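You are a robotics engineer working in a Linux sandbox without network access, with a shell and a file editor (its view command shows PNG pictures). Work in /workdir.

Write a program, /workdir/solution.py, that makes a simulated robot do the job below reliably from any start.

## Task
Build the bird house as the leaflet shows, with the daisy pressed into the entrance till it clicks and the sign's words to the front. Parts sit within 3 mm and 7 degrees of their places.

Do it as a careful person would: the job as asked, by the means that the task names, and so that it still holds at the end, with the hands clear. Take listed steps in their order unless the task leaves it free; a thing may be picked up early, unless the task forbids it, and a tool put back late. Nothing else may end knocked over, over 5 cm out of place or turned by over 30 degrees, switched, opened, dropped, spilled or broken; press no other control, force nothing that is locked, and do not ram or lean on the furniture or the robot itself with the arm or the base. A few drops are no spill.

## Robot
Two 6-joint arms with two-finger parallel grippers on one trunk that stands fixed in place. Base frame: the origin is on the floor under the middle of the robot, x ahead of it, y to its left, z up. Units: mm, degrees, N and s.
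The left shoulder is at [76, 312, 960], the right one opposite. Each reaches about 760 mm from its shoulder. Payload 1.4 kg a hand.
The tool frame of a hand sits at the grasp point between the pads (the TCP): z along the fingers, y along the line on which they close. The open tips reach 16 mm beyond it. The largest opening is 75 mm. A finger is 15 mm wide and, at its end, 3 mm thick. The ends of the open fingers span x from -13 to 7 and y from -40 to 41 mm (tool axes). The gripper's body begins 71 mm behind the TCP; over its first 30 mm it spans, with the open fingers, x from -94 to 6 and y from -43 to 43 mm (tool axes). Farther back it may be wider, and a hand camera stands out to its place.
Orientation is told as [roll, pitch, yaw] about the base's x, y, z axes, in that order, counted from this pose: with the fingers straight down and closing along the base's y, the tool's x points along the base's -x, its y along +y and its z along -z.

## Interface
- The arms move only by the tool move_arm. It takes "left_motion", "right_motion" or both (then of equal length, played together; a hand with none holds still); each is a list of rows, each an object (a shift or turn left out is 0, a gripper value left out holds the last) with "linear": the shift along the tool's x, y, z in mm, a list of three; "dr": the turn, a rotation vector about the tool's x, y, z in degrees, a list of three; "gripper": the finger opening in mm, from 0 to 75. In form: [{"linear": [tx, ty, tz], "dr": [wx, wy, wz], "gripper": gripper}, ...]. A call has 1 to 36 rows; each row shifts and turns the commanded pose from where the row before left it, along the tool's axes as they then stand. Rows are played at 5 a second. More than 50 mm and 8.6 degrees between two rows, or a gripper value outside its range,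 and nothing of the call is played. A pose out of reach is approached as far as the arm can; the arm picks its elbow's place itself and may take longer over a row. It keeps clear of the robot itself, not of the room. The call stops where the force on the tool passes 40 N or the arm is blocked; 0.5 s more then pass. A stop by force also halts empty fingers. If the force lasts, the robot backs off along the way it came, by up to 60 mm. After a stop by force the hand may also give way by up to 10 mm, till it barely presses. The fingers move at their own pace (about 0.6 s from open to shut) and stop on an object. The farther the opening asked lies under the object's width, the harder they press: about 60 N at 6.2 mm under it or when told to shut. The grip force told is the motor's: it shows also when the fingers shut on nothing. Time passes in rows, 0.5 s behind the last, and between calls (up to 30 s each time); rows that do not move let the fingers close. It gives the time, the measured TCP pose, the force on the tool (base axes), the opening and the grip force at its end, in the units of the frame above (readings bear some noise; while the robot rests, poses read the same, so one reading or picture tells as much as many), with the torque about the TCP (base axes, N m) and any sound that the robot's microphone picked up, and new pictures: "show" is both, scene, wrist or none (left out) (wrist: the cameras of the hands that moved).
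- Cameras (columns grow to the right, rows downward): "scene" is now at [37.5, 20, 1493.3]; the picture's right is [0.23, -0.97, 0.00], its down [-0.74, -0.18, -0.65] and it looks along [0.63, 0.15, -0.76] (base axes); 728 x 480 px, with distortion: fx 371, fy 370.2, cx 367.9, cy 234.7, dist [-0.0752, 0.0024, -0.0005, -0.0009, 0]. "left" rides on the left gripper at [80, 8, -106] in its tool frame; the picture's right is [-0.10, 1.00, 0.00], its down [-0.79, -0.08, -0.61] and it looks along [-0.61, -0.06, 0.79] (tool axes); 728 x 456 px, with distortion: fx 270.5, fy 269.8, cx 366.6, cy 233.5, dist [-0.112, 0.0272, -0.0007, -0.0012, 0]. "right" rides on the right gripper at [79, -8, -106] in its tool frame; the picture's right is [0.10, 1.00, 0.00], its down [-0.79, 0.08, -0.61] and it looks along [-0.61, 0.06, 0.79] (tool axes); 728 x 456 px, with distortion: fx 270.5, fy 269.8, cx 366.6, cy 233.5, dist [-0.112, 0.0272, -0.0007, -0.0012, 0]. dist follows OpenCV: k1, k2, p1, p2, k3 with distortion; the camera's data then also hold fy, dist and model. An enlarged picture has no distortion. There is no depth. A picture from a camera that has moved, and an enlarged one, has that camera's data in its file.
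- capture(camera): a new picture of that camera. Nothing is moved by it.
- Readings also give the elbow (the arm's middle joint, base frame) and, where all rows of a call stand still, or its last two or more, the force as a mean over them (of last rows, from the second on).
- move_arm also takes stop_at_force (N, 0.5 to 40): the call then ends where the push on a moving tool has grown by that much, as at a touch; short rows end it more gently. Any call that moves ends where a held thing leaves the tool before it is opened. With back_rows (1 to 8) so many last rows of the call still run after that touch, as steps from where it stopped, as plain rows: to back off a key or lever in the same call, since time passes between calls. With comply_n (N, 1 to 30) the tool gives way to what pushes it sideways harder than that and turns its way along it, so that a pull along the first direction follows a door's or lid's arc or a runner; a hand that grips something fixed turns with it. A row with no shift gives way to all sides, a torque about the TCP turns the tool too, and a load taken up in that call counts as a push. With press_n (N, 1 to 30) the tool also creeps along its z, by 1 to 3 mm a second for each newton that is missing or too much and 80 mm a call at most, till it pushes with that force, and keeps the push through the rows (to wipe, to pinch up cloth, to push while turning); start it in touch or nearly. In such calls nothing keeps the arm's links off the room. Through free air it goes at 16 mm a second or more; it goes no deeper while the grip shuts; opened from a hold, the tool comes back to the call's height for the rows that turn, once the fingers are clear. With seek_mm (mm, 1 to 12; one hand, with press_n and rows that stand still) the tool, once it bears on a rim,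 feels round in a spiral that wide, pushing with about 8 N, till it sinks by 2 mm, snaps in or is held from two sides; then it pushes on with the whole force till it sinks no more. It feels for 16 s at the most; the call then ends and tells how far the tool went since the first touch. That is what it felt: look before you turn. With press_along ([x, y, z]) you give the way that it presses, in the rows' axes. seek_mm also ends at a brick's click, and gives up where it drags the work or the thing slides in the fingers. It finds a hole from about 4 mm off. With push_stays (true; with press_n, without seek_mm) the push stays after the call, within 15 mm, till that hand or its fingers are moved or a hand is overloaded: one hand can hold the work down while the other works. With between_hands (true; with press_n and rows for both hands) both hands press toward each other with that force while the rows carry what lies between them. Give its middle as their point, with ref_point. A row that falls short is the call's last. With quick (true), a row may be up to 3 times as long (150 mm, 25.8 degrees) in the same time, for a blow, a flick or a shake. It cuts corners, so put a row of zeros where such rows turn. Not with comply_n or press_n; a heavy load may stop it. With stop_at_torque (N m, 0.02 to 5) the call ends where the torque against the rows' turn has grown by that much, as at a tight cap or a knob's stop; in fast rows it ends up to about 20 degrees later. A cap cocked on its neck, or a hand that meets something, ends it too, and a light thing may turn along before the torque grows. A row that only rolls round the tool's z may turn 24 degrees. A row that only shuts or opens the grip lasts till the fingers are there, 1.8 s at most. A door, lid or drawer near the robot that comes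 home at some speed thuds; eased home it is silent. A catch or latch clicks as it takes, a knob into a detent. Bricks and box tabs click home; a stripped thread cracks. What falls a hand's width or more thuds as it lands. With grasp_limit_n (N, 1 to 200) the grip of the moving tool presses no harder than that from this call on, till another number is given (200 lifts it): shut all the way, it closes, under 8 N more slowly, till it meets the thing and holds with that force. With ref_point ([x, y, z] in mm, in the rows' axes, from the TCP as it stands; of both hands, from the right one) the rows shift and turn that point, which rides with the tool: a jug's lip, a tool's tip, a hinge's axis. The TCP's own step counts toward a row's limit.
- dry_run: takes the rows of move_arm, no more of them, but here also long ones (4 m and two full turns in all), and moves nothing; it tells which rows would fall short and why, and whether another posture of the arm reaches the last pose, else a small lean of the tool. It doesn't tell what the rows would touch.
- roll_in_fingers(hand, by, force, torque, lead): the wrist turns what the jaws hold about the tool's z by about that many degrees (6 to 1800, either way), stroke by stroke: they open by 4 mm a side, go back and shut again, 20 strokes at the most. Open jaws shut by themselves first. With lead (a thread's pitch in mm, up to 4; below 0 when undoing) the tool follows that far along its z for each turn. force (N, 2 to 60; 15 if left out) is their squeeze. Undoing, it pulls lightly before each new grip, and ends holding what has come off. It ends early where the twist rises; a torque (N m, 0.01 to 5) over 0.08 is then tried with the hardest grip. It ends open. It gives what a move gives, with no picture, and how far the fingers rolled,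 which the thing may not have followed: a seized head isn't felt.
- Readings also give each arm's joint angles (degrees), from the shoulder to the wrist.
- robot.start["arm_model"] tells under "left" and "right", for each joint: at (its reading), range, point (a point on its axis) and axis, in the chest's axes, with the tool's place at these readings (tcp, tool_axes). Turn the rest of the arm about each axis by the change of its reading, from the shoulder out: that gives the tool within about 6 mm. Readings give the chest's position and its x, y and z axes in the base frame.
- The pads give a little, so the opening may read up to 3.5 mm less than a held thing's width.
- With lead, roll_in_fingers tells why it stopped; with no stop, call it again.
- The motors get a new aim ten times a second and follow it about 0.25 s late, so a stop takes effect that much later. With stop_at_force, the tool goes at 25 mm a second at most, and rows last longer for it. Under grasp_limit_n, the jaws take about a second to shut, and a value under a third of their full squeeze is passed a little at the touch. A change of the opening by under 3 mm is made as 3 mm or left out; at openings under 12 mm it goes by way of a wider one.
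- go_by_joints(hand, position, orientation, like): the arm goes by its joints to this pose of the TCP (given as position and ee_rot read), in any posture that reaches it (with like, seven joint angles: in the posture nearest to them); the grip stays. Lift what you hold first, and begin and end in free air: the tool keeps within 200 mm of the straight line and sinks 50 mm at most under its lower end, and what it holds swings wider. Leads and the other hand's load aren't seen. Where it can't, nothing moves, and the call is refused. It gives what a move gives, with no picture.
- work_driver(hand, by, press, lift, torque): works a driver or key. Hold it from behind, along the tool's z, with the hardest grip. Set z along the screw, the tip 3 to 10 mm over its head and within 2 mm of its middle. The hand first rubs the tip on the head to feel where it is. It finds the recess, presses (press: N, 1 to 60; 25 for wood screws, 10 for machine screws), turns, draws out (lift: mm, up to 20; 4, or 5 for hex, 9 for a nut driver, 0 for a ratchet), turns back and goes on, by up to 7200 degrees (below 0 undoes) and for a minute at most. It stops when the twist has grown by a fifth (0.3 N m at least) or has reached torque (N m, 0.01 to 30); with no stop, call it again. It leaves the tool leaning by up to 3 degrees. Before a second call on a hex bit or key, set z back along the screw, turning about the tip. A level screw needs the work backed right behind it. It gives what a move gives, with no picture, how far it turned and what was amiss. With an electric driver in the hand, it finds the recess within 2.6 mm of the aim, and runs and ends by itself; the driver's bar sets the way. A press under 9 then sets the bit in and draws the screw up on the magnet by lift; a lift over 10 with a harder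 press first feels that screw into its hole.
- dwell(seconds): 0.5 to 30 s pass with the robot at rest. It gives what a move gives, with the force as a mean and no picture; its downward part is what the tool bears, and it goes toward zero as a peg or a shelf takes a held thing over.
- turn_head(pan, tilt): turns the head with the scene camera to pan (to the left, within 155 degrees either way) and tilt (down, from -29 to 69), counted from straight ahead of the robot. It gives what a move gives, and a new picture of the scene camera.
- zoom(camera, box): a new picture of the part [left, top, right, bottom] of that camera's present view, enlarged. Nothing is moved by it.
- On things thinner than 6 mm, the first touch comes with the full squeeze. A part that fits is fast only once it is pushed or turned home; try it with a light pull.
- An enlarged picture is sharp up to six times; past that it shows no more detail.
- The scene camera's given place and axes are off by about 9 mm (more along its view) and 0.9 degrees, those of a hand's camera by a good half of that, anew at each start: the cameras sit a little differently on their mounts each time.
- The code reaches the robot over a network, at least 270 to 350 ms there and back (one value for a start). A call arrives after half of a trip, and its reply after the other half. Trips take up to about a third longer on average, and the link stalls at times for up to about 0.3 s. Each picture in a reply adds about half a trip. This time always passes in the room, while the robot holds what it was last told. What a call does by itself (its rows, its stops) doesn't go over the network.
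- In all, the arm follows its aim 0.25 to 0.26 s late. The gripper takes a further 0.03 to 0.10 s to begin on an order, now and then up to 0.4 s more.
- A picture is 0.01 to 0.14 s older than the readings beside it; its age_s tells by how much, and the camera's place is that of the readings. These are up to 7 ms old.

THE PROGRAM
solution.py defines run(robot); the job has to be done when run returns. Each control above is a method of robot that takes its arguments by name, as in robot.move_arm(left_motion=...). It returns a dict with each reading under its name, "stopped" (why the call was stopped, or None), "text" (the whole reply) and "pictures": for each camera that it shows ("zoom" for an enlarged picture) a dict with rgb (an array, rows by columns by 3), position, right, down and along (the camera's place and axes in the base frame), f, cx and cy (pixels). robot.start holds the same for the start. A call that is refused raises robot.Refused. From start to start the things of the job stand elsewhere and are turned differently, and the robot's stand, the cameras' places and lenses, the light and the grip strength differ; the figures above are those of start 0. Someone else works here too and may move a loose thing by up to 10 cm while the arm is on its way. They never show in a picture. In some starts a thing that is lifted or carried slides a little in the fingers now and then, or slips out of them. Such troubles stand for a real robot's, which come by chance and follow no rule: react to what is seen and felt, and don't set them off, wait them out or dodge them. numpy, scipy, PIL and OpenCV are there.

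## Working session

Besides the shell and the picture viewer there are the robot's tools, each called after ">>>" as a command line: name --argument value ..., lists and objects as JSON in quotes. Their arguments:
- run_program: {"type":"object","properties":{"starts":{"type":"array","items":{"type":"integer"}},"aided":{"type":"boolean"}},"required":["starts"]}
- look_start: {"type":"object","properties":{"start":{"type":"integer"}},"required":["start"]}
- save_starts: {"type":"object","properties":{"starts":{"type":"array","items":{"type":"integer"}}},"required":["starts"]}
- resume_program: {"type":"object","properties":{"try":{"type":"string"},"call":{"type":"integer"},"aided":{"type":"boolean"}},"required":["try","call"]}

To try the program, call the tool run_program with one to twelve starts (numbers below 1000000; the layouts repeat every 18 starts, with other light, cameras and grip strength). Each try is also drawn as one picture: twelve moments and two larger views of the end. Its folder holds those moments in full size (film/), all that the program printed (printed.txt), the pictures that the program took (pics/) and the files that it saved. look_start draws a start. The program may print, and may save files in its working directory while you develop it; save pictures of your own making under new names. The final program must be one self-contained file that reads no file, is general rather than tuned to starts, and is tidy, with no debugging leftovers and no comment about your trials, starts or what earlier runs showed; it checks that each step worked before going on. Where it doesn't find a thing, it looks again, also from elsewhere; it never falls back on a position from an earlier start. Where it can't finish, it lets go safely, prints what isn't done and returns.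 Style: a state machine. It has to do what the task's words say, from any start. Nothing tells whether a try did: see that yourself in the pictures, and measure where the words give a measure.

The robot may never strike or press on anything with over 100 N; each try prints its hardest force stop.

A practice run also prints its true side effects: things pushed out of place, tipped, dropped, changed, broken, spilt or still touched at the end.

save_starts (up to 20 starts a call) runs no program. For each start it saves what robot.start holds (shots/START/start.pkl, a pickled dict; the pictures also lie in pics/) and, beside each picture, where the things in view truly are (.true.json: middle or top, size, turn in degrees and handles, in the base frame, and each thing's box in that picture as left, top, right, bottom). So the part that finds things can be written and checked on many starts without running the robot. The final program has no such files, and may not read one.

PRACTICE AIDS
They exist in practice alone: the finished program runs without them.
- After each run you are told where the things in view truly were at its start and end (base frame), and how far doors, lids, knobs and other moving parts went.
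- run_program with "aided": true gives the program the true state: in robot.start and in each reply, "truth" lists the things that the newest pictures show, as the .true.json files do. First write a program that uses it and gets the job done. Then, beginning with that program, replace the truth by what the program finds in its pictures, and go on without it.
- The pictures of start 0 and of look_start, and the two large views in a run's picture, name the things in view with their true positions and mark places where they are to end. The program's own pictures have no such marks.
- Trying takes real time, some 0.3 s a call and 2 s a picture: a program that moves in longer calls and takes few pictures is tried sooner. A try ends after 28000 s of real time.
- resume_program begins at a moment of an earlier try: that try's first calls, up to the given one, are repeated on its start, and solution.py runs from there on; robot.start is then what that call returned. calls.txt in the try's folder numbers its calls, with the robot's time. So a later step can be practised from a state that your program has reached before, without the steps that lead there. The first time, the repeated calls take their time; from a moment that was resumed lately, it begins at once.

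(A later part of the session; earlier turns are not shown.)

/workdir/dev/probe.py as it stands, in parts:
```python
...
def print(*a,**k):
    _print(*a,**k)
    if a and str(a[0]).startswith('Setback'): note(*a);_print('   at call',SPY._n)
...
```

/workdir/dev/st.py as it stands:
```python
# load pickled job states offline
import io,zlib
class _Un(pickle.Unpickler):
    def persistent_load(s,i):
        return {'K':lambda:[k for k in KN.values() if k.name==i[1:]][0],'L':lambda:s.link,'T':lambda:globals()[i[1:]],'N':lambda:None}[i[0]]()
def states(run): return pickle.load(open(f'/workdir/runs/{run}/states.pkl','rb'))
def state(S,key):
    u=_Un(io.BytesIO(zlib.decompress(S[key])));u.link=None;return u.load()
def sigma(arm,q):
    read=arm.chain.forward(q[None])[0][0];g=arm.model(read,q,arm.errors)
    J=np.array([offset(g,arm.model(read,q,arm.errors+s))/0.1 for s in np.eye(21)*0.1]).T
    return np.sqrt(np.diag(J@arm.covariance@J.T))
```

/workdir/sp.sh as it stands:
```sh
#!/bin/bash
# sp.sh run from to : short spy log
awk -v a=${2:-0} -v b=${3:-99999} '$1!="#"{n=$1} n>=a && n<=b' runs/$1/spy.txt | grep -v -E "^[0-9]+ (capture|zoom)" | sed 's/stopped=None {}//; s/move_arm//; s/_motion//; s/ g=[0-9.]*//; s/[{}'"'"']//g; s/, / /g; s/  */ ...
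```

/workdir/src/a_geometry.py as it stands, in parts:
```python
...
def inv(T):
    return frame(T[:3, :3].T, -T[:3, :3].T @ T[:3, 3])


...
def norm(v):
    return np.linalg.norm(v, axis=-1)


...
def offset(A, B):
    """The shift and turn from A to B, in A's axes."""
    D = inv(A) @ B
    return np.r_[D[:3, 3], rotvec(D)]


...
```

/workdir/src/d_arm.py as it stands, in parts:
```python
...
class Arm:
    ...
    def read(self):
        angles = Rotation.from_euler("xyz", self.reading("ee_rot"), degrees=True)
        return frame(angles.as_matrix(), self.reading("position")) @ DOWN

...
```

```bash
cd /workdir && ./sp.sh 043_start229 590 640 170; grep -E "^(59[0-9]|6[0-3][0-9]) " runs/043_start229/vision.txt | cut -c1-200 | head -50
```

```text
591 right: 3 t=1162.6 p=[273.2 -311.7 821.8] r=[-1.2 -29.4 -90.0] f=[0.2 0.3 1.8] gap=19.2 
592 right: 6 t=1164.7 p=[274.6 -324.7 799.9] r=[-1.1 -29.5 -90.1] f=[-0.2 1.0 1.4] gap=19.2 
593 right: 1 t=1165.8 p=[273.6 -325.7 798.8] r=[-1.5 -29.8 -89.8] f=[-1.2 1.2 0.4] gap=19.2 
594 right: 1 t=1167.0 p=[273.7 -325.9 799.0] r=[-1.5 -30.0 -89.8] f=[0.3 -0.3 0.6] gap=4.1 
595 right: 6 t=1169.1 p=[271.0 -326.7 831.5] r=[-2.0 -30.0 -89.5] f=[0.3 0.7 -1.3] gap=4.1 
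# steady fence 11 R5/30
# carry fence 11 R5/30
596 right: 36 t=1177.2 p=[324.8 -181.8 844.1] r=[9.6 -13.2 42.5] f=[-1.5 -0.9 -0.1] gap=4.2 
597 right: 12 t=1180.5 p=[358.6 -118.8 852.7] r=[2.1 -30.2 87.3] f=[-1.5 -0.4 0.3] gap=4.2 
# mouth [[3.5 0.7 41.8] [3.5 0.2 42.0]] rot [-0. -0.3 -0.8] lag [-1.4 -0.3 -0.2]
# insert fence 11 R5/30
600 right: 5 t=1185.0 p=[359.1 -114.9 830.9] r=[2.2 -30.7 88.1] f=[-2.7 -0.6 0.5] gap=4.2 
601 right: 4 t=1186.7 p=[360.2 -114.4 822.3] r=[2.1 -30.7 88.2] f=[0.5 -0.7 0.6] gap=4.2 
# mouth [[-1.8 1.0 11.7] [-1.8 1.2 11.7]] rot [0.1 0. 0.4] lag [0.5 1.3 0.7]
604 right: 1 t=1190.3 p=[357.5 -115.8 820.7] r=[2.4 -30.6 87.6] f=[1.5 0.7 -0.6] gap=4.2 
605 right: 4 t=1192.0 p=[359.2 -115.8 813.4] r=[2.2 -30.8 87.7] f=[-1.6 -1.4 0.3] gap=4.2 
# Setback: the fence has slid in the fingers.
# recover fence 11 R5/30
608 right: 4 t=1195.9 p=[359.0 -115.5 813.5] r=[2.1 -30.8 87.8] f=[0.2 0.1 -0.6] gap=4.2 
609 right: 5 t=1197.8 p=[356.9 -117.1 827.3] r=[2.8 -30.5 87.4] f=[3.9 1.8 -1.0] gap=4.2 
# survey fence 11 R5/30
610 right: 36 t=1206.9 p=[264.5 -478.5 992.8] r=[4.2 -7.5 -27.6] f=[-2.6 3.4 -2.2] gap=4.2 
611 right: 7 t=1209.1 p=[194.8 -524.1 1018.2] r=[0.4 -5.0 -54.9] f=[1.5 -1.0 1.7] gap=4.2 
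612 turn_head pan: 0 tilt: 52 t=1210.5 p=[194.8 -524.1 1018.1] r=[0.4 -5.0 -54.9] f=[0.3 0.4 0.2] gap=4.2 
# choose fence None
# steady fence 11 R5/0.0
# carry fence 11 R5/0.0
615 right: 36 t=1221.2 p=[377.3 -171.7 900.0] r=[2.7 -17.5 72.1] f=[-4.7 -2.0 -1.0] gap=4.1 
616 right: 4 t=1222.8 p=[358.9 -115.6 884.4] r=[1.6 -19.7 87.3] f=[-1.3 -1.7 -0.2] gap=4.1 
# mouth [[0.5 0.7 45.7] [0.5 0.2 45.7]] rot [ 0. -0.1 -0.7] lag [0.1 0. 1.1]
# insert fence 11 R5/0.0
619 right: 5 t=1227.2 p=[359.8 -113.7 858.8] r=[1.2 -19.7 88.1] f=[-3.0 -2.1 0.4] gap=4.1 
620 right: 4 t=1228.9 p=[360.0 -114.8 848.4] r=[1.4 -19.8 88.2] f=[-0.1 -0.5 0.5] gap=4.1 
# mouth [[-1.1 0.6 9.6] [-1.1 0.7 9.6]] rot [-0.1 -0.1 0.1] lag [0.4 1.4 0.8]
623 right: 2 t=1232.8 p=[358.4 -115.9 849.7] r=[1.7 -19.6 88.0] f=[2.6 2.2 0.3] gap=4.1 
624 right: 4 t=1234.5 p=[358.7 -115.7 842.6] r=[1.3 -19.8 88.2] f=[0.3 -0.6 0.8] gap=4.1 
# mouth [[0.2 -0.4 3.9] [0.2 -0.0 4.1]] rot [ 0.7 -0.3 0.6] lag [0.7 0.9 1.1]
627 right: 4 t=1238.8 p=[359.3 -115.5 836.2] r=[2.1 -20.2 87.5] f=[0.0 -0.4 1.0] gap=4.1 
# lead -2.6 -> [-0.4 -0.4 -2.3 -0.1 0.1 0.2]
628 right: 2 t=1240.0 p=[359.7 -115.2 833.6] r=[2.1 -20.2 87.4] f=[-0.2 0.4 0.1] gap=4.1 
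# lead -5.5 -> [-0.7 0. -4.9 -0.1 0.1 0.1]
629 right: 2 t=1241.3 p=[359.6 -114.8 827.8] r=[2.1 -20.2 87.5] f=[-1.1 0.2 1.4] gap=4.1 
630 right: 2 t=1242.6 p=[359.3 -115.2 825.1] r=[2.2 -20.1 87.4] f=[-1.7 -1.4 1.9] gap=4.1 
631 right: 2 t=1243.9 p=[359.4 -114.9 822.4] r=[2.1 -20.2 87.5] f=[0.1 -0.6 1.5] gap=4.1 
632 right: 2 t=1245.2 p=[359.9 -114.9 819.1] r=[2.2 -20.1 87.4] f=[-0.5 0.7 1.0] gap=4.1 
633 right: 1 t=1246.2 p=[359.7 -115.0 819.4] r=[2.3 -20.1 87.4] f=[0.5 0.3 0.0] gap=4.1 
# push_home [-0.7 -0.2 -8.2 -0.3 0. 0.2]
# Setback: the fence sticks on its way in.
# recover fence 11 R5/0.0
634 right: 4 t=1247.9 p=[360.0 -115.0 818.6] r=[2.3 -20.1 87.4] f=[0.5 0.1 -0.7] gap=4.1 
635 right: 8 t=1250.4 p=[356.8 -116.7 855.6] r=[2.5 -19.7 87.6] f=[-0.1 -0.2 -1.3] gap=4.1 
# survey fence 11 R5/0.0
636 right: 36 t=1259.0 p=[228.0 -495.9 1018.3] r=[1.2 -6.5 -39.9] f=[0.3 0.3 -0.8] gap=4.1 
637 right: 6 t=1261.1 p=[193.6 -523.2 1019.2] r=[-0.1 -4.9 -55.1] f=[-0.7 1.4 -0.6] gap=4.1 
638 turn_head pan: 0 tilt: 52 t=1262.5 p=[194.0 -523.4 1019.1] r=[0.0 -4.9 -55.1] f=[-0.7 0.2 -0.4] gap=4.1 
# choose fence None
# steady fence 11 R5/0.0
# carry fence 11 R5/0.0
590 fence sup=0.81 n=98 d=[ 0.03 -0.52 -0.09  0.25  0.4   0.07] at=[ 281.3 -349.3  767.9] yaw=90.6 up=1.00
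590 fence sup=0.81 n=98 d=[ 0.24 -0.55  0.01  0.19  0.31  0.06] at=[ 281.3 -349.1  768. ] yaw=90.6 up=1.00
599 fence sup=0.42 n=92 d=[ 0.04  0.08 -0.    0.27 -0.04  0.09] at=[362.6 -89.2 821. ] yaw=-90.7 up=1.00
599 fence sup=0.61 n=101 d=[ 1.15 -0.16 -1.97 -0.1   0.36 -0.2 ] at=[362.3 -90.4 819. ] yaw=-90.9 up=1.00
599 fence sup=0.53 n=172 d=[-0.34  0.03 -0.84  0.31  0.12  0.57] at=[ 362.3 -110.1  794.3] yaw=-90.2 up=0.91
599 plate sup=0.94 n=194 d=[-1.71 -0.94  0.61  0.07  0.39  0.27] at=[430.1 -26.8 766.6] yaw=-90.2 up=1.00
599 plate sup=0.93 n=194 d=[-1.72 -0.94  0.61  0.07  0.39  0.27] at=[430.1 -26.8 766.6] yaw=-90.2 up=1.00
603 fence sup=0.46 n=94 d=[-0.13 -0.06  0.23  0.02  0.03 -0.07] at=[363.8 -84.8 790.9] yaw=-90.0 up=1.00
603 fence sup=0.66 n=100 d=[ 1.08 -0.23 -2.07 -0.02  0.25 -0.05] at=[363.6 -86.  788.6] yaw=-90.0 up=1.00
603 fence sup=0.66 n=117 d=[-0.74 -0.35  1.59 -0.28  0.61  0.46] at=[363.5 -98.7 778.7] yaw=-89.5 up=0.92
603 plate sup=0.91 n=140 d=[ 0.72  0.51 -0.35 -0.13 -0.04 -0.14] at=[430.9 -28.2 766. ] yaw=-90.4 up=1.00
603 plate sup=0.91 n=140 d=[ 0.71  0.51 -0.36 -0.13 -0.04 -0.14] at=[430.9 -28.2 766. ] yaw=-90.4 up=1.00
607 fence sup=0.50 n=94 d=[ 0.24 -0.21 -0.33 -0.12 -0.11  0.02] at=[362.9 -86.5 781.5] yaw=-90.4 up=1.00
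607 fence sup=0.48 n=77 d=[-2.08 -0.07  3.19  0.01  0.02  0.02] at=[363.  -84.2 785. ] yaw=-90.4 up=1.00
607 fence sup=0.68 n=90 d=[ 2.21 -0.55 -1.77 -0.39 -1.1   0.31] at=[362.6 -77.5 757.3] yaw=-90.1 up=0.98
613 plate sup=0.97 n=136 d=[-0.01 -0.    0.07 -0.   -0.   -0.  ] at=[431.  -28.5 766.1] yaw=-90.4 up=1.00
613 left sup=0.81 n=417 d=[-0.01 -0.01  0.03 -0.   -0.   -0.  ] at=[385.1 238.4 756. ] yaw=-89.9 up=1.00
613 right sup=0.79 n=208 d=[-0.    0.17  0.02 -0.   -0.    0.03] at=[ 391.8 -331.9  756. ] yaw=-89.6 up=1.00
614 post sup=0.77 n=96 d=[-0.   -0.25 -0.    0.5  -0.2  -0.68] at=[410.8 -70.2 765.5] yaw=-1.7 up=1.00
614 post sup=0.77 n=107 d=[ 0.32 -0.01  0.12 -0.06 -0.25 -1.33] at=[411.1 -70.3 766.1] yaw=-1.8 up=1.00
614 post sup=0.78 n=72 d=[-0.01 -0.03  0.01  0.29 -0.74  3.36] at=[494.6 -70.3 765.6] yaw=90.7 up=1.00
614 post sup=0.80 n=72 d=[ 0.11  0.03 -0.06  0.11  0.06  0.82] at=[494.7 -70.8 765.9] yaw=90.4 up=1.00
614 post sup=0.77 n=79 d=[-0.05 -0.23 -0.08  0.41 -0.1  -0.13] at=[495.5  13.5 765.2] yaw=-0.6 up=1.00
614 post sup=0.80 n=83 d=[ 0.15  0.19  0.06 -0.25 -0.32 -0.36] at=[495.5  13.2 766.1] yaw=-0.8 up=1.00
614 post sup=0.95 n=92 d=[ 0.08 -0.56  0.05  0.25 -0.04 -0.1 ] at=[411.2  14.  765.3] yaw=-0.7 up=1.00
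614 side wall sup=0.85 n=22 d=[-0.15 -0.06 -0.02  0.28 -0.31  1.1 ] at=[453.6 -70.6 765.6] yaw=-0.1 up=1.00
614 side wall sup=0.89 n=20 d=[ 0.19 -0.05  0.07  0.23  0.08  0.46] at=[454.6  13.5 766.1] yaw=-0.3 up=1.00
614 plain gable sup=0.87 n=35 d=[ 0.07  0.17 -0.09  0.02 -0.56 -0.01] at=[494.9 -28.3 765.4] yaw=89.8 up=1.00
614 entrance gable sup=0.77 n=45 d=[ 0.5   0.36  0.16  0.05  0.41 -0.06] at=[411.3 -28.4 766.7] yaw=-90.0 up=1.00
614 sign sup=0.92 n=163 d=[-0.02  0.45 -0.03  1.35 -0.22 -0.92] at=[385.9  45.1 766.1] yaw=-90.5 up=1.00
614 fence sup=0.81 n=206 d=[ 0.07 -0.17  0.24  0.08  0.04 -0.14] at=[363.3  31.9 766.2] yaw=89.5 up=1.00
618 fence sup=0.58 n=134 d=[ 0.26  0.06 -0.31 -0.09  0.04 -0.11] at=[363.  -88.4 822.8] yaw=-91.0 up=1.00
618 fence sup=0.57 n=134 d=[ 0.24  0.06 -0.31 -0.09  0.07 -0.1 ] at=[363.  -88.3 822.8] yaw=-91.0 up=1.00
618 fence sup=0.57 n=148 d=[-1.43  0.    1.05 -0.08  0.66 -0.14] at=[363.  -86.7 817.2] yaw=-91.0 up=1.00
618 plate sup=0.93 n=191 d=[-0.57 -0.2   0.44  0.    0.33  0.12] at=[430.8 -27.9 766.4] yaw=-90.3 up=1.00
618 plate sup=0.93 n=191 d=[-0.57 -0.2   0.44  0.    0.33  0.12] at=[430.8 -27.9 766.4] yaw=-90.3 up=1.00
622 fence sup=0.61 n=136 d=[ 0.18 -0.07 -0.35 -0.35  0.08 -0.23] at=[363.8 -87.5 786.8] yaw=-90.3 up=1.00
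622 fence sup=0.59 n=142 d=[ 2.43 -0.07 -2.17 -0.26 -0.11 -0.15] at=[363.8 -89.7 785. ] yaw=-90.2 up=1.00
622 fence sup=0.61 n=149 d=[ 5.62 -0.18 -2.46 -0.42 -2.31 -0.49] at=[363.9 -79.9 782.2] yaw=-90.4 up=0.99
622 plate sup=0.90 n=145 d=[ 0.81  0.72  0.18 -0.01  0.05 -0.1 ] at=[431.6 -28.9 766.5] yaw=-90.4 up=1.00
622 plate sup=0.90 n=145 d=[ 0.81  0.72  0.18 -0.01  0.05 -0.1 ] at=[431.6 -28.9 766.5] yaw=-90.4 up=1.00
626 fence sup=0.62 n=133 d=[ 0.47  0.17 -0.28  0.29 -0.19  0.15] at=[362.9 -88.7 781.1] yaw=-90.0 up=1.00
626 fence sup=0.63 n=133 d=[ 0.43  0.16 -0.29  0.26 -0.13  0.14] at=[362.9 -88.6 781.1] yaw=-90.0 up=1.00
626 fence sup=0.59 n=148 d=[ 6.12 -0.   -2.61  0.05 -2.53 -0.06] at=[362.9 -81.2 776.2] yaw=-90.0 up=0.99
626 plate sup=0.90 n=135 d=[ 0.14  0.26 -0.28 -0.06 -0.08 -0.12] at=[431.9 -29.1 766.2] yaw=-90.6 up=1.00
626 plate sup=0.90 n=135 d=[ 0.14  0.26 -0.28 -0.06 -0.08 -0.12] at=[431.9 -29.1 766.2] yaw=-90.6 up=1.00
639 plate sup=0.97 n=136 d=[ 0.   -0.    0.06 -0.   -0.    0.  ] at=[431.  -28.5 766.1] yaw=-90.4 up=1.00
639 left sup=0.81 n=417 d=[ 0.02  0.01  0.03 -0.   -0.    0.  ] at=[385.1 238.4 756. ] yaw=-89.9 up=1.00
639 right sup=0.77 n=208 d=[-0.01  0.03  0.02 -0.   -0.   -0.  ] at=[ 391.8 -331.9  756. ] yaw=-89.6 up=1.00
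```

```bash
cd /workdir && cat dev/show.py | head -60; python dev/show.py 043_start229 599 603 607 622
```

```text
# usage: show.py run call [call...] : pictures used in the fits logged at these calls, with fitted outlines
exec(open('/workdir/dev/dv.py').read())
SH={k.name:k.shape for k in (A_POST,A_WALL,A_GABLE,AN_ENTRANCE,A_DAISY,A_SIGN,A_FENCE,A_ROOF,A_BIRD)};SH.update(BASES)
def pic(run,n):
    fs=sorted(glob.glob(f'/workdir/runs/{run}/pics/*.png'),key=lambda p:int(p.split('/')[-1].split('_')[0]));fs=[f for f in fs if '/000_' not in f]
    ns=[int(l.split()[0]) for l in open(f'/workdir/runs/{run}/spy.txt') if l.split()[1] in ('capture','zoom','turn_head')]
    return load(fs[len(fs)-len(ns)+ns.index(n)])
def show(run,calls,overlay=True,s=1):
    L=pickle.load(open(f'/workdir/runs/{run}/log.pkl','rb'));ims=[]
    for c in calls:
        es=[e for e in L if any(n==c for n,_ in e[2])]
        v=pic(run,c)
        im=cv2.resize(v.rgb[...,::-1],None,fx=s,fy=s,interpolation=cv2.INTER_CUBIC)
        if es and overlay:
            v.pose=[p for n,p in es[0][2] if n==c][0]
            things=[(SH[e[1]],e[4]) for e in es if e[1] in SH]
            for k,t in enumerate(things): draw(v,[t],[o for o in things if o[0] is not t[0]],s,im,[(0,0,255),(255,0,0),(0,255,255),(255,0,255)][k%4])
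        cv2.putText(im,str(c),(5,20),0,.7,(255,255,255),2);ims.append(im)
    return ims
if __name__=='__main__':
    a=sys.argv[1:];raw='raw' in a;a=[x for x in a if x!='raw']
    ims=show(a[0],[int(x) for x in a[1:]],not raw);sheet(ims,2 if len(ims)>1 else 1,size=(728,456))
```

View /workdir/dev/v.png

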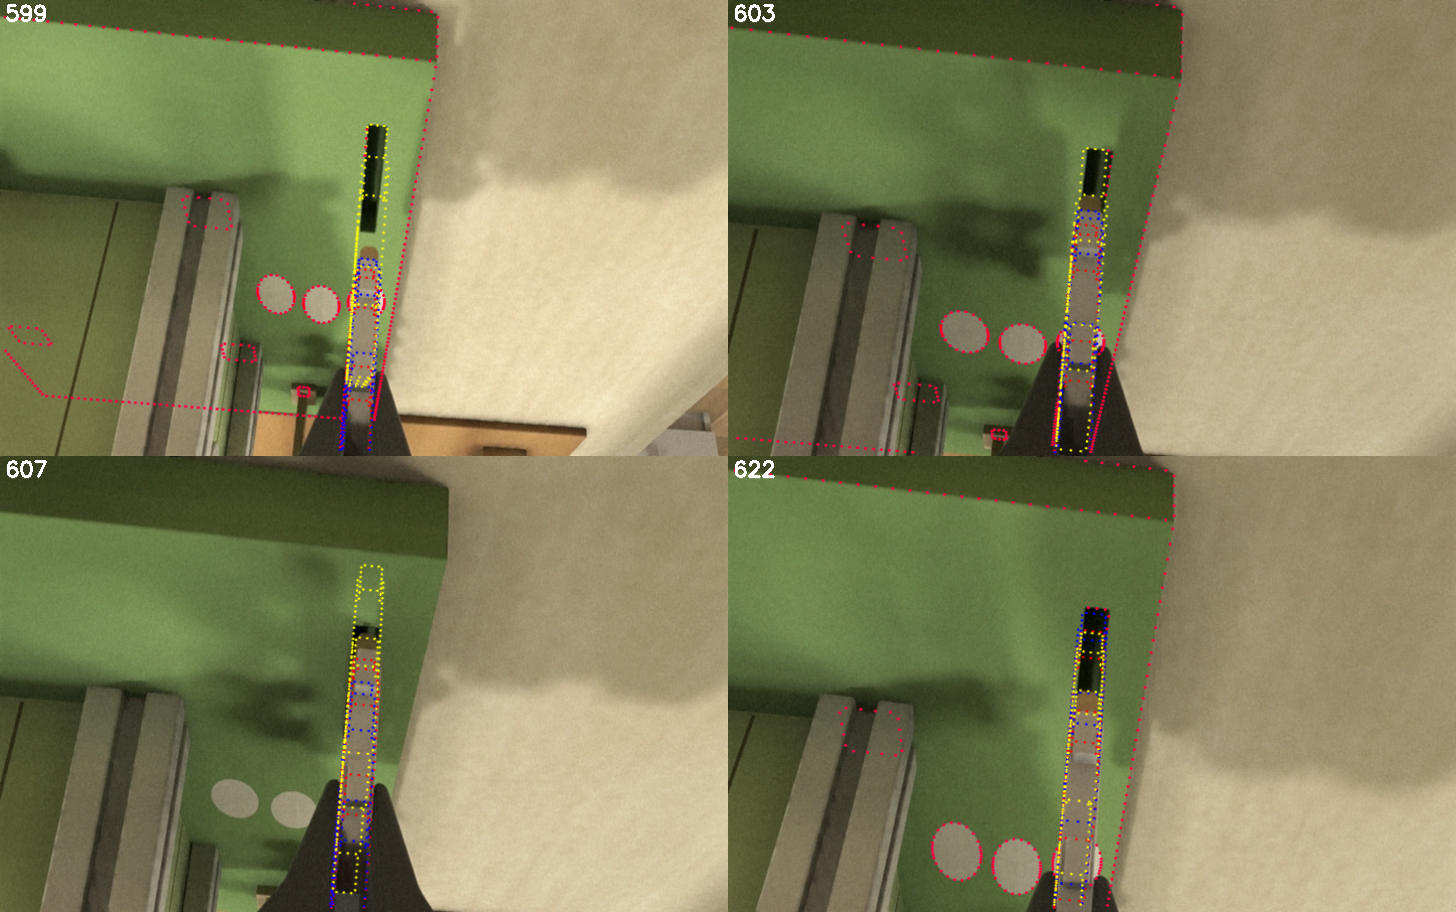

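```bash
cd /workdir && grep -l "has slid" runs/*/printed.txt | while read f; do echo "$f: $(grep -A1 'has slid' $f | tr '\n' ' ' | sed 's/Setback: the //g; s/has slid in the fingers.//g; s/  */ /g')"; done; cat src/b_vision.py | sed -n 60,230p
```

```text
runs/024_start2/printed.txt: fence at call 647 bird at call 760 
runs/024_start3/printed.txt: sign at call 501 
runs/029_start11/printed.txt: post at call 171 post at call 203 
runs/029_start12/printed.txt: roof at call 761 
runs/029_start25/printed.txt: daisy at call 607 -- post at call 707 
runs/032_start121/printed.txt: roof at call 686 
runs/036_start133/printed.txt: entrance gable at call 419 
runs/039_start160/printed.txt: entrance gable at call 395 
runs/040_start167/printed.txt: post at call 225 
runs/040_start171/printed.txt: post at call 186 
runs/040_start172/printed.txt: post at call 173 
runs/040_start174/printed.txt: post at call 194 
runs/040_start176/printed.txt: bird at call 764 
runs/043_start225/printed.txt: bird at call 728 
runs/043_start229/printed.txt: fence at call 607 
runs/043_start230/printed.txt: bird at call 697 
        keep = (facing.max(1) > 0.02) & ~(shape.rounded & (facing.min(1) > 0))
        rim = np.cross(sight, shape.along)
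        keep &= norm(rim) > 0.15
        seen = apply(local, shape.points)
        keep &= view.inside(view.pixels(seen)) & (seen[:, 2] > 20)
        if only is not None:
            keep &= only(shape.points)
        index = np.flatnonzero(keep)
        lifted = shape.points[index] + 0.12 * shape.normals[index].sum(1) + 0.3 * sight[index]
        shown = ~shape.hides(np.eye(4), eye, lifted)
        lifted = apply(pose, lifted)
        for other, other_pose in cover:
            shown &= ~other.hides(other_pose, view.pose[:3, 3], lifted)
        index = index[shown]
        rim = unit(rim) * np.sign((rim * shape.normals.sum(1)).sum(1, keepdims=True))
        self.points = (shape.cores + shape.fillet * rim)[index]
        self.share = shape.share[index]
        self.pixels = view.pixels(apply(local, self.points))
        self.tangent = unit(view.pixels(apply(local, self.points + 0.2 * shape.along[index])) - self.pixels)
        self.normal = self.tangent[:, ::-1] * (1, -1)

    def moves(self, pose):
        """How far each point moves across its edge when the shape goes to another pose."""
        pixels = self.view.pixels(apply(inv(self.view.pose) @ pose, self.points))
        return ((pixels - self.pixels) * self.normal).sum(1)

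    def profile(self, reach, blur, step):
        """The strength of an edge at each distance across each point."""
        steps = np.arange(-round(reach / step) - 1, round(reach / step) + 2) * step
        across = self.pixels[:, None] + steps[:, None] * self.normal[:, None]
        image = self.view.soft(blur)
        rgb = sum(self.view.sample(image, across + k * blur * self.tangent[:, None]) for k in (-2, 0, 2)) / 3
        level = rgb.mean(1, keepdims=True) if reach < 16 else rgb[:, 1:-1]
        strength = norm((rgb[:, 2:] - rgb[:, :-2]) / level @ TONES) / (2 * step) * np.hypot(blur, 0.9) * 2.5
        return steps[1:-1], strength * self.view.inside(across[:, 1:-1], 1)

    def match(self, reach, blur):
        """For each point the distance to the likeliest edge, and how clear that edge is (0 to 1)."""
        step = max(0.5, blur / 2)
        steps, strength = self.profile(reach + step, blur, step)
        left, mid, right = strength[:, :-2], strength[:, 1:-1], strength[:, 2:]
        clear = mid ** 2 / (mid ** 2 + FAINT_EDGE ** 2)
        merit = ((mid >= left) & (mid > right)) * clear * mid ** 0.25 * np.exp(-(steps[1:-1] / reach) ** 2)
        rows, best = np.arange(len(mid)), merit.argmax(1)
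        left, mid, right = left[rows, best], mid[rows, best], right[rows, best]
        fine = (0.5 * (left - right) / np.minimum(left - 2 * mid + right, -1e-9)).clip(-1, 1)
        return steps[1:-1][best] + fine * step, clear[rows, best] * (merit[rows, best] > 0)


class Fit:
    """Fits unknowns so that shapes meet the edges in pictures.

    Each item is (view, shape, a function from the unknowns to the shape's pose, what may cover it, which points
    count). The spread tells how far each unknown may lie from zero.
    """

    def __init__(self, items, spread):
        self.items = [tuple(item) + ((), None)[len(item) - 3:] for item in items]
        self.spread = np.array(spread, float)
        self.value = np.zeros(len(self.spread))
        self.support, self.shown, self.merit = 0.0, 0.0, -1.0

    def outlines(self):
        found = [(Outline(view, shape, pose(self.value), cover, only), pose)
                 for view, shape, pose, cover, only in self.items]
        return [(outline, pose) for outline, pose in found if len(outline.points)]

    def slopes(self, outlines):
        steps = np.diag(np.minimum(self.spread, 1.0) * 0.02)
        return np.concatenate([np.array([outline.moves(pose(self.value + step)) / step.sum() for step in steps]).T
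                               for outline, pose in outlines])

    def search(self, trials, blur):
        """Goes to that one of many changes of the unknowns at which most edges are met."""
        outlines = self.outlines()
        if not outlines:
            return self
        pick = slice(None, None, 1 + sum(len(o.points) for o, _ in outlines) // 500)
        moves = np.float32(self.slopes(outlines)[pick]) @ np.float32(trials).T / (blur / 2)
        reach = min(int(np.abs(moves).max()) + 1, 300)
        strength = np.concatenate([o.profile(reach * blur / 2, blur, blur / 2)[1] for o, _ in outlines])[pick]
        share = np.concatenate([o.share for o, _ in outlines])[pick]
        clear = strength / (strength + 3 * FAINT_EDGE)
        clear = (clear - cv2.blur(clear, (21, 1))) * share[:, None]
        columns = (moves + reach + 0.5).astype(int).clip(0, 2 * reach)
        merit = np.take_along_axis(clear, columns, 1).sum(0) / share.sum()
        merit -= 0.002 * (((self.value + trials) / self.spread) ** 2).sum(1)
        self.value, self.merit = self.value + trials[merit.argmax()], merit.max()
        return self

    def refine(self, reaches):
        """Draws the edges onto the likeliest ones within each of these reaches (in pixels) in turn."""
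        for reach in reaches:
            outlines = self.outlines()
            if not outlines:
                self.support, self.shown = 0.0, 0.0
                return self
            blur = 0.8 if reach < 4 else 1.4 if reach < 10 else 2.4
            gap, clear = np.concatenate([o.match(reach, blur) for o, _ in outlines], 1)
            share = np.concatenate([o.share for o, _ in outlines])
            slopes = self.slopes(outlines)
            change = np.zeros(len(self.value))
            for scale in reach * np.array([1.0, 0.6, 0.4, 0.3, 0.3]):
                rest = gap - slopes @ change
                weight = share * clear / (1 + (rest / scale) ** 2) ** 2 / (2 * scale) ** 2
                normal = slopes.T @ (slopes * weight[:, None]) + np.diag(self.spread ** -2)
                change = np.linalg.solve(normal, slopes.T @ (weight * gap) - self.value / self.spread ** 2)
            self.value = self.value + change
            met = share * clear * (np.abs(gap - slopes @ change) < 1.0)
            self.support, self.shown = met.sum() / max(share.sum(), 20), share.sum()
        return self


def grid(*axes):
    """All combinations of values; each axis is (half its range, its step), or None for zero alone."""
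    ranges = [[0.0] if axis is None else np.arange(-round(axis[0] / axis[1]), round(axis[0] / axis[1]) + 1) * axis[1]
              for axis in axes]
    return np.stack(np.meshgrid(*ranges, indexing="ij"), -1).reshape(-1, len(axes))


Sighting = collections.namedtuple("Sighting", "pose support shown")


def locate(views, shape, guesses, spread, span=None, cover=(), axes=None):
    """Fits a shape near a guessed pose, or near the best of several.

    It shifts and turns in the given axes, or else about its middle. The span is the grid that is searched in the
    first view; further views add detail.
    """
    def begin(guess):
        pivot = shift(apply(guess, shape.middle)) if axes is None else axes
        local = inv(pivot) @ guess
        fit = Fit([(views[0], shape, lambda v: pivot @ nudge(v) @ local, cover)], spread)
        return fit.search(trials, 2.0) if span else fit

    def finish(fit):
        fit.refine((10, 7, 5, 3, 2) if span else (5, 3, 2))
        fit.items = [(view, *fit.items[0][1:]) for view in views]
        fit.refine((5, 3, 2, 2) if len(views) > 1 else (2,))
        return Sighting(fit.items[0][2](fit.value), fit.support, fit.shown)

    trials = grid(*span) if span else None
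    fits = sorted(map(begin, np.reshape(guesses, (-1, 4, 4))), key=lambda fit: -fit.merit)
    return max(map(finish, fits[:4]), key=lambda seen: seen.support)


def better(likely, other, margin=0.1):
    """The likelier of two sightings, unless the other fits clearly better."""
    return other if other.support > likely.support + margin else likely


def across(view, pose, reach, step, swing, turn_step):
    """The span of shifts across the line of sight to a pose, and of turns about the upright."""
    along = np.abs(np.reshape(pose, (-1, 4, 4))[0, :3, 3] - view.pose[:3, 3]).argmax()
    return *[None if axis == along else (reach, step) for axis in range(3)], None, None, (swing, turn_step)


def locate_widely(view, shape, pose, doubt, cover):
    """Fits a plate or a board that may be 40 mm and 6 degrees from the pose, times the doubt."""
    spread = np.array((20, 20, 12, 4, 4, 5)) * doubt
    guesses = [shift(step * doubt) @ pose for step in grid((28, 28), (28, 28), (12, 12))]
    seen = locate([view], shape, guesses, spread, across(view, pose, *np.array((14, 2, 6, 2)) * doubt), cover)
    if seen.support > 0.8:
        return seen
    guesses = [seen.pose @ nudge(step * doubt) for step in grid(None, None, (6, 6), (3, 3), (3, 3), None)]
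    return better(seen, locate([view], shape, guesses, spread / 2, across(view, pose, 6, 1, 3, 1), cover), 0)
```

```bash
cd /workdir && cat dev/rp.py; cat dev/spy.py
```

```text
# replay harness: job states with the recorded pictures and readings
exec(open('/workdir/dev/dv.py').read());exec(open('/workdir/dev/probe.py').read().split('_locate=')[0]);exec(open('/workdir/dev/st.py').read())
class Rec:
    def __init__(s,run):
        s.run=run;s.S,s.PL=states(run);s.lines={}
        s.notes={};n=0
        for l in open(f'/workdir/runs/{run}/spy.txt'):
            if l.startswith('#'): s.notes.setdefault(n,[]).append(l[1:].strip())
            else: n=int(l.split()[0]);s.lines[n]=l
        fs=sorted(glob.glob(f'/workdir/runs/{run}/pics/*.png'),key=lambda p:int(p.split('/')[-1].split('_')[0]));fs=[f for f in fs if '/000_' not in f]
        ns=[n for n,l in s.lines.items() if l.split()[1] in ('capture','zoom','turn_head')]
        s.files=dict(zip(ns,fs[len(fs)-len(ns):]));s.keys=list(s.S)
    def job(s,key,n=None):
        j=state(s.S,key);link=type('L',(),{})();link.latest={}
        for o in (j,j.scene,*j.hands): o.link=link
        s.at(j,key[0] if n is None else n);return j
    def at(s,j,n):
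        for h in j.hands:
            ps=[p for p in s.PL if p[1]==h.name and p[0]<=n]
            if not ps:
                if f'{h.name}_position' not in j.link.latest:
                    T=h.chain.forward(h.parking)[0][0]
                    j.link.latest.update({f'{h.name}_position':T[:3,3],f'{h.name}_ee_rot':Rotation.from_matrix((T@DOWN)[:3,:3]).as_euler('xyz',degrees=True),f'{h.name}_joint angles':np.insert(h.parking[0],2,0),f'{h.name}_finger_gap':75})
                continue
            p=ps[-1];gap=float(re.search(r'gap=([\d.]+)',s.lines[p[0]]).group(1))
            j.link.latest.update({f'{h.name}_position':p[3][:3,3],f'{h.name}_ee_rot':Rotation.from_matrix((p[3]@DOWN)[:3,:3]).as_euler('xyz',degrees=True),f'{h.name}_joint angles':np.insert(p[4],2,0),f'{h.name}_finger_gap':gap})
    def view(s,hand,n):
        v=load(s.files[n]);v.pose=hand.pose@hand.mount;v.call=n;return v
    def places(s):
        """(job, hand, views, call) of every look at a held part and its place"""
        for k,key in enumerate(s.keys):
            if key[1] in('carry','insert'):
                end=s.keys[k+1][0] if k+1<len(s.keys) else 10**6
                ns=[n for n in range(key[0]+1,min(end,max(s.lines))+1) if n in s.files and n+1 in s.files and n-1 not in s.files]
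                if ns: j=s.job(key)
                for n in ns:
                    s.at(j,n);h=j.plan.arm
                    yield j,h,[s.view(h,n),s.view(h,n+1)],n+1
RUNS=['028_start21','028_start25','028_start4','028_start44','028_start6','029_start11','029_start12','029_start21','029_start25','029_start4','029_start5']
def inspections(R):
    """(job before the survey with its new bases, the house's view, call)"""
    L=pickle.load(open(f'/workdir/runs/{R.run}/log.pkl','rb'))
    for k,key in enumerate(R.keys[:-1]):
        if key[1]=='survey' and R.keys[k+1][1]=='choose':
            j=R.job(key);after=state(R.S,R.keys[k+1])
            if not any(p.step is not None for p in j.scene.parts): continue
            j.scene.bases=after.scene.bases
            for p,q in zip(j.scene.parts,after.scene.parts):
                if p.step is None: p.pose,p.step,p.seat=q.pose,q.step,q.seat
            es=[e for e in L if key[0]<e[0]<=R.keys[k+1][0] and e[6] is not None]
            if es:
                v=load(R.files[es[0][2][0][0]]);v.pose=es[0][2][0][1];yield j,v,es[0][0]


import pickle, time, sys, traceback
np.set_printoptions(precision=2,suppress=True,linewidth=170)
LOG=[]
class Spy:
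    def __init__(s,robot):
        s._r=robot;s.start=robot.start;s.Refused=robot.Refused;s._n=globals().get('CALL0',0);s._f=open('spy.txt','w');s.truth=robot.start.get('truth');s._t=0
    def __getattr__(s,name):
        def f(**k):
            r=getattr(s._r,name)(**k);s._n+=1
            if r.get('truth'): s.truth=r['truth']
            h='left' if 'left_motion' in k or k.get('camera')=='left' or k.get('hand')=='left' else 'right'
            extra=[l for l in r['text'].split('\n') if not l.startswith(('time_s','left','right','chest','head pan'))]
            line=f"{s._n} {name} "+str({a:(len(b) if 'motion' in a else b) for a,b in k.items()})
            if 'left_position' in r:
                s._t=r['time_s']
                line+=f" t={r['time_s']} p={r[h+'_position']} r={r[h+'_ee_rot']} f={r[h+'_force']} gap={r[h+'_finger_gap']} g={r[h+'_grip_force']}"
                odd=[a for a in r if not a.startswith(('time_s','left','right','chest','head pan','text','pictures','truth','stopped'))]
                line+=f" stopped={r['stopped']} "+str({a:r[a] for a in odd})+' | '.join(extra)[:300]
            if 'reach' in r['text']: line+=' TEXT '+' | '.join(l for l in r['text'].split('\n') if 'reach' in l)[:600]
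            s._f.write(line+'\n');s._f.flush()
            return r
        return f
_run=run
def run(robot):
    global SPY
    SPY=Spy(robot)
    try: _run(SPY)
    except Exception: traceback.print_exc(file=sys.stdout)
    pickle.dump(LOG,open('log.pkl','wb'));pickle.dump((STATES,PLAYS),open('states.pkl','wb'))
    print('cpu',time.process_time(),'calls',SPY._n,'t',SPY._t)
```

```bash
cd /workdir && cat > dev/t80.py <<'E'
exec(open('/workdir/dev/rp.py').read())
import os
for d in sorted(glob.glob('/workdir/runs/0[34]*')):
    run=d.split('/')[-1]
    if not os.path.exists(d+'/states.pkl') or run.startswith('040'): continue
    try: S,PL=states(run)
    except Exception as e: continue
    keys=list(S)
    for k,key in enumerate(keys):
        if key[1]=='carry':
            nxt=[q for q in keys[k+1:] if q[1] in('release','release_both','recover')]
            if not nxt: continue
            try:
                a,b=state(S,key),state(S,nxt[0])
            except Exception as e: break
            ha=a.plan.arm;hb=[h for h in b.hands if h.name==ha.name][0]
            if ha.part is None or hb.hold is None: continue
            ch=offset(inv(ha.first_hold),inv(hb.hold))
            if norm(ch[:3])>4.5: print(run,key,nxt[0],ha.part.kind.name,round(ha.taken_by.width),ha.taken_by.tilt,ch.round(1),flush=True)
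E
timeout 550 python dev/t80.py
```

```text
031_start10 (285, 'carry') (310, 'release') side wall 71 40 [ 4.6  0.2 -3.1  0.1 -4.   0.5]
031_start10 (374, 'carry') (399, 'release') entrance gable 71 30 [ 4.9  0.1 -1.8 -0.4 -2.9 -0.3]
031_start16 (693, 'carry') (715, 'release') bird 14 40 [5.3 0.  1.9 0.3 1.5 0.4]
031_start9 (228, 'carry') (253, 'release') side wall 71 40 [ 4.2  0.2 -3.4  0.  -3.4 -0.3]
032_start110 (610, 'carry') (628, 'release') roof 14 50 [-4.1  0.1 -3.3  0.1 -0.2  0.1]
032_start119 (421, 'carry') (442, 'release') entrance gable 71 40 [ 5.4  0.2 -3.8  0.6 -2.8 -0.2]
032_start121 (382, 'carry') (406, 'release') entrance gable 71 40 [ 3.9  0.2 -2.8  0.2 -2.2 -0.1]
032_start121 (682, 'carry') (686, 'recover') roof 14 30 [-4.1 -0.1 -7.4  0.5  4.2 -0. ]
032_start14 (659, 'carry') (694, 'release') bird 14 40 [-1.8  0.1  6.6 -0.6 -0.4 -1.2]
034_start117 (241, 'carry') (262, 'release') side wall 71 40 [-3.3  0.2 -4.2  0.2  2.2  0.1]
034_start124 (664, 'carry') (678, 'release') roof 14 30 [-3.5 -0.1 -5.3  0.4  0.  -0.2]
036_start130 (341, 'carry') (366, 'release') plain gable 71 40 [-4.3  0.1  3.3  0.4  3.4 -0.7]
036_start133 (416, 'carry') (419, 'recover') entrance gable 71 40 [ 7.4  0.3 -3.1  0.4 -3.7 -0. ]
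036_start142 (255, 'carry') (283, 'release') side wall 71 40 [ 4.4  0.2 -3.   0.4 -3.1 -0. ]
038_start145 (703, 'carry') (733, 'release') bird 14 40 [-4.5  0.1 -3.8  0.3  3.9 -0.1]
038_start153 (242, 'carry') (268, 'release') side wall 71 40 [ 3.6  0.2 -3.5  0.1 -2.7  0.2]
039_start155 (155, 'carry') (174, 'release') post 20 50 [ 4.5  0.1  2.9 -0.4  1.3 -0.1]
039_start158 (624, 'carry') (651, 'release') roof 14 40 [-3.7 -0.  -5.1  0.3  0.2 -0. ]
039_start160 (237, 'carry') (262, 'release') side wall 71 40 [ 4.2  0.2 -3.4  0.1 -3.2  0.5]
039_start160 (392, 'carry') (395, 'recover') entrance gable 71 40 [ 6.2  0.2 -3.5 -0.3 -3.6  0.1]
039_start164 (459, 'carry') (503, 'release_both') daisy 30 -10 [-6.6 -1.  -0.3 -1.  -1.2  6.5]
039_start164 (680, 'carry') (706, 'release') bird 14 45 [-2.7  0.2  6.5  0.1 -0.4 -0.7]
042_start214 (408, 'carry') (433, 'release') entrance gable 71 40 [-3.2  0.2  3.4  0.5  2.5  0.4]
042_start219 (366, 'carry') (393, 'release') plain gable 71 40 [ 4.2  0.  -3.8 -0.4 -2.8 -0.1]
042_start222 (264, 'carry') (292, 'release') side wall 71 30 [ 4.7  0.2 -2.6  0.4 -3.8  0. ]
042_start223 (446, 'carry') (471, 'release') entrance gable 71 40 [-4.2  0.3  3.7  0.5  3.  -0.3]
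043_start229 (595, 'carry') (607, 'recover') fence 5 30 [-17.4  -0.  -24.6   0.5  10.9   0.1]
043_start230 (693, 'carry') (697, 'recover') bird 14 40 [  5.9   0.6  -3.8   0.9 -23.2   1.7]
043_start232 (148, 'carry') (167, 'release') post 20 30 [-1.6  0.1 -4.9  0.1  1.4 -0.1]
```

```bash
cd /workdir && for x in "029_start11 171" "029_start11 203" "029_start12 761" "029_start25 607" "029_start25 707" "024_start2 647" "024_start2 760" "024_start3 501" "043_start225 728"; do set -- $x; echo "== $x"; grep -E "^$2 " runs/$1/vision.txt | cut -c1-150 | head -4; done
```

```text
== 029_start11 171
171 post sup=0.68 n=62 d=[-0.2  -0.17  0.2   0.    0.08 -0.04] at=[518.2 -28.8 786.5] yaw=-0.6 up=1.00
171 post sup=0.69 n=61 d=[-0.03 -0.18  0.08 -0.01  0.02 -0.03] at=[518.3 -28.8 786.4] yaw=-0.6 up=1.00
171 post sup=0.81 n=46 d=[ 3.56 -0.03 -2.33  0.11 -1.26  0.  ] at=[505.5 -28.5 786.1] yaw=-0.6 up=0.98
== 029_start11 203
203 post sup=0.57 n=15 d=[ 0.12 -0.02 -0.06 -0.06 -0.03 -0.02] at=[518.8 -28.7 780.3] yaw=-1.0 up=1.00
203 post sup=0.57 n=15 d=[ 0.12 -0.02 -0.07 -0.07 -0.03 -0.02] at=[518.8 -28.7 780.3] yaw=-1.0 up=1.00
203 post sup=0.69 n=27 d=[-3.52  0.06  0.75 -0.03  2.51 -0.02] at=[531.6 -28.8 781.3] yaw=-1.0 up=0.99
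== 029_start12 761
761 roof sup=0.18 n=212 d=[ 0.2  -0.07 -0.28  0.13 -0.18 -0.11] at=[448.7  29.4 978.9] yaw=87.2 up=1.00
761 roof sup=0.20 n=210 d=[-0.04 -2.22  1.89  0.08 -0.19  0.07] at=[450.8  29.1 981.1] yaw=87.3 up=1.00
761 roof sup=0.67 n=220 d=[ 0.15  0.88 -3.28 -0.56 -0.23 -0.02] at=[447.7  29.3 961.9] yaw=87.3 up=1.00
== 029_start25 607
607 daisy sup=0.43 n=679 d=[ 0.5   0.26 -3.94 -0.36 -1.46 -2.09] at=[ 472.6 -255.5  821.9] yaw=179.0 up=1.00
607 daisy sup=0.45 n=672 d=[ 0.29  0.47 -0.66  2.92 -1.51 -2.11] at=[ 472.9 -255.7  825.2] yaw=178.9 up=1.00
607 daisy sup=0.74 n=639 d=[ 0.23 -2.55 -0.2  -1.1  -0.22 -2.26] at=[ 472.9 -256.6  819. ] yaw=178.8 up=0.98
== 029_start25 707
707 post sup=0.42 n=137 d=[ 0.93  1.9   0.42  1.12 -0.01 -0.01] at=[ 514.4 -429.   833.6] yaw=161.3 up=-0.01
707 post sup=0.41 n=137 d=[ 1.05  1.9   0.47  1.12  0.   -0.01] at=[ 514.3 -428.9  833.7] yaw=162.3 up=-0.01
707 post sup=0.77 n=99 d=[ 3.13  0.36 -3.25  0.25 -0.42  0.26] at=[ 514.3 -431.1  853.2] yaw=135.9 up=-0.23
== 024_start2 647
647 fence sup=0.44 n=154 d=[-0.29 -0.49 -0.86 -0.06 -0.01  0.43] at=[398.4  27.5 823.1] yaw=89.1 up=1.00
647 fence sup=0.55 n=193 d=[-1.4  -0.06 -0.2   0.03 -0.64 -0.42] at=[398.3  40.9 815. ] yaw=88.2 up=0.98
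== 024_start2 760
760 bird sup=0.47 n=150 d=[-0.37  0.2   1.19  0.96 -0.16 -0.27] at=[ 614.3 -308.5  826.3] yaw=-47.9 up=1.00
760 bird sup=0.69 n=161 d=[ 0.95  0.09 -3.29  0.07 -1.3   1.03] at=[ 610.8 -304.8  829.5] yaw=-46.6 up=1.00
== 024_start3 501
501 sign sup=0.58 n=170 d=[-0.95 -0.01 -0.51 -0.14  0.3   0.12] at=[354.3  91.1 823. ] yaw=-87.7 up=1.00
501 sign sup=0.80 n=162 d=[ 4.48 -0.37  1.5  -0.09 -0.88  0.12] at=[353.8  97.2 816.9] yaw=-87.7 up=1.00
== 043_start225 728
728 bird sup=0.55 n=186 d=[-0.82 -0.26 -0.28 -0.82 -0.34  3.39] at=[460.4  32.7 962.8] yaw=-88.8 up=1.00
728 bird sup=0.56 n=211 d=[-0.6  -0.24 -0.29 -1.53 -1.08  3.02] at=[460.5  32.4 962.8] yaw=-89.2 up=1.00
728 bird sup=0.65 n=206 d=[-1.95  0.08 -0.15 -0.11  0.69  1.18] at=[460.6  27.5 963.8] yaw=-91.2 up=0.93
```

```bash
cd /workdir && cat runs/03[89]*/spy.txt runs/04[23]*/spy.txt | grep -E "^# carry" | awk '{$1="";$2="";print}' | sed -E 's/\/-?[0-9.]+$//' | sort | uniq -c | sort -k2; cat dev/probe.py | head -80
```

```text
      2   bird 13 L53
     33   bird 13 R14
     31   bird 13 R53
     10   bird None R14
      5   bird None R44
      7   bird None R47
     14   bird None R53
     48   daisy 8 R30
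     49   entrance gable 7 L71
     15   fence 10 L64
     33   fence 10 R64
     29   fence 11 R5
     21   fence 11 R64
      2   fence None L5
     23   fence None R5
     48   plain gable 6 L71
     35   post 0 L20
     13   post 0 R20
     48   post 1 L20
     48   post 2 L20
     48   post 3 L20
     49   roof 12 R14
      5   side wall 4 L4
     43   side wall 4 L71
      1   side wall 5 L4
     48   side wall 5 L71
      3   sign 9 L6
     35   sign 9 R48
     10   sign 9 R6


import pickle, base64, io, os, zlib
KN={'corner post':A_POST,'side wall':A_WALL,'plain gable':A_GABLE,'entrance gable':AN_ENTRANCE,'daisy ring':A_DAISY,'garden sign':A_SIGN,'picket fence':A_FENCE,'pitched roof':A_ROOF,'wooden bird':A_BIRD}
NAMES={id(k.shape):k.name for k in KN.values()};NAMES.update({id(v):k for k,v in BASES.items()})
_locate=locate
_vis=open('vision.txt','w')
def locate(views,shape,pose,spread,span=None,cover=(),axes=None):
    s=_locate(views,shape,pose,spread,span,cover,axes);pose=min(np.reshape(pose,(-1,4,4)),key=lambda p:norm(offset(p,s.pose)))
    _vis.write(f"{SPY._n} {NAMES.get(id(shape),'house')} sup={s.support:.2f} n={s.shown:.0f} d={offset(pose,s.pose)} at={s.pose[:3,3].round(1)} yaw={yaw_of(s.pose):.1f} up={s.pose[2,2]:.2f}\n");_vis.flush()
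    LOG.append((SPY._n,NAMES.get(id(shape),'house'),[(getattr(v,'call',None),v.pose) for v in views],pose,s.pose,s.support,axes))
    return s
_vinit=View.__init__
def _vi(self,picture): _vinit(self,picture);self.call=SPY._n
View.__init__=_vi
def note(*a): SPY._f.write('# '+' '.join(map(str,a))+'\n');SPY._f.flush()
_play=Arm.play
PLAYS=[]
def _p(s,*a,**k):
    r=_play(s,*a,**k);PLAYS.append((SPY._n,s.name,s.aim,s.read,s.joints,s.force,np.array(s.reading('ft_torque'))));return r
Arm.play=_p
def report(sc):
    print('bases',{k:(v[:2,3].round(1).tolist(),round(float(yaw_of(v)),1)) for k,v in sc.bases.items()})
    for p in sc.parts:
        T=sc.pose_of(p)
        print('  ',p.kind.name,p.step,None if T is None else (apply(T,p.kind.shape.middle).round(1),round(float(yaw_of(T)),1),round(float(np.degrees(np.arccos(min(1,T[2,2])))),1)))

class _Pk(pickle.Pickler):
    def persistent_id(s,o):
        if isinstance(o,Kind): return 'K'+o.name
        if isinstance(o,Link): return 'L'
        if isinstance(o,type) and globals().get(o.__name__) is o: return 'T'+o.__name__
        if isinstance(o,np.ndarray) and o.size>20000: return 'N'
class _Un(pickle.Unpickler):
    def persistent_load(s,i):
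        return {'K':lambda:[k for k in KN.values() if k.name==i[1:]][0],'L':lambda:s.link,'T':lambda:globals()[i[1:]],'N':lambda:None}[i[0]]()
def save_state(job,name):
    b=io.BytesIO();_Pk(b).dump(job);STATES[SPY._n,name]=zlib.compress(b.getvalue())
STATES={};RESUME=None
def resumed(robot):
    name,blob=RESUME;u=_Un(io.BytesIO(zlib.decompress(base64.b64decode(blob))));u.link=Link(robot);job=u.load();job.scene.chart=None
    if 'left_position' not in u.link.latest: u.link.call('dwell',seconds=0.5)
    return job,getattr(job,name)
def _wrap(name):
    f=getattr(Job,name)
    def g(s):
        note(name,s.part and s.part.kind.name,s.plan and s.plan.goal.step,*([f'{s.plan.arm.name[0].upper()}{s.plan.grasp.width:.0f}/{s.plan.grasp.tilt}'] if s.plan else []));save_state(s,name);return f(s)
    g.__name__=name;setattr(Job,name,g)
for _n,_f in list(vars(Job).items()):
    if callable(_f) and _f.__code__.co_argcount==1 and _n!='run': _wrap(_n)
_sp=Hand.sight_place
def _sight_place(s,plan,base):
    b,g=_sp(s,plan,base);P=s.pose@s.hold;k=s.part.kind
    note('  mouth',(apply(inv(g)@P,k.mouth)-k.mouth-(0,0,plan.goal.sink)).round(1).tolist(),'rot',rotvec(inv(g)@P).round(1),'lag',offset(s.read,s.aim).round(1)[:3]);return b,g
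Hand.sight_place=_sight_place
_ld=Hand.lead
def _lead(s,goal,c):
    r=_ld(s,goal,c)
    if c[-1][2]<0: note('  rub' if len(c)>9 else '  lead',round(c[-1][2],1),'->',offset(goal,s.pose@s.hold).round(1))
    return r
Hand.lead=_lead
_fl=Hand.felt
def _felt(s,goal,sink,touches):
    g=_fl(s,goal,sink,touches)
    if touches: note('  felt',str(offset(goal,g)[:3].round(1).tolist()).replace(' ',''))
    return g
Hand.felt=_felt
_ph=Hand.push_home
def _push(s,goal,*a):
    try: _ph(s,goal,*a)
    finally: note('  push_home',offset(goal,s.pose@s.hold).round(1))
Hand.push_home=_push
_ss=Hand.sight_seat
def _seat(s,part,plan):
    r=_ss(s,part,plan);note('  seat',r is not None and (seated(part.kind,plan.goal.slot,r),offset(nearest_twin(part.kind,plan.goal.slot,r),r).round(1)));return r
Hand.sight_seat=_seat
_print=print
def print(*a,**k):
    _print(*a,**k)
    if a and str(a[0]).startswith('Setback'): note(*a);_print('   at call',SPY._n)
```

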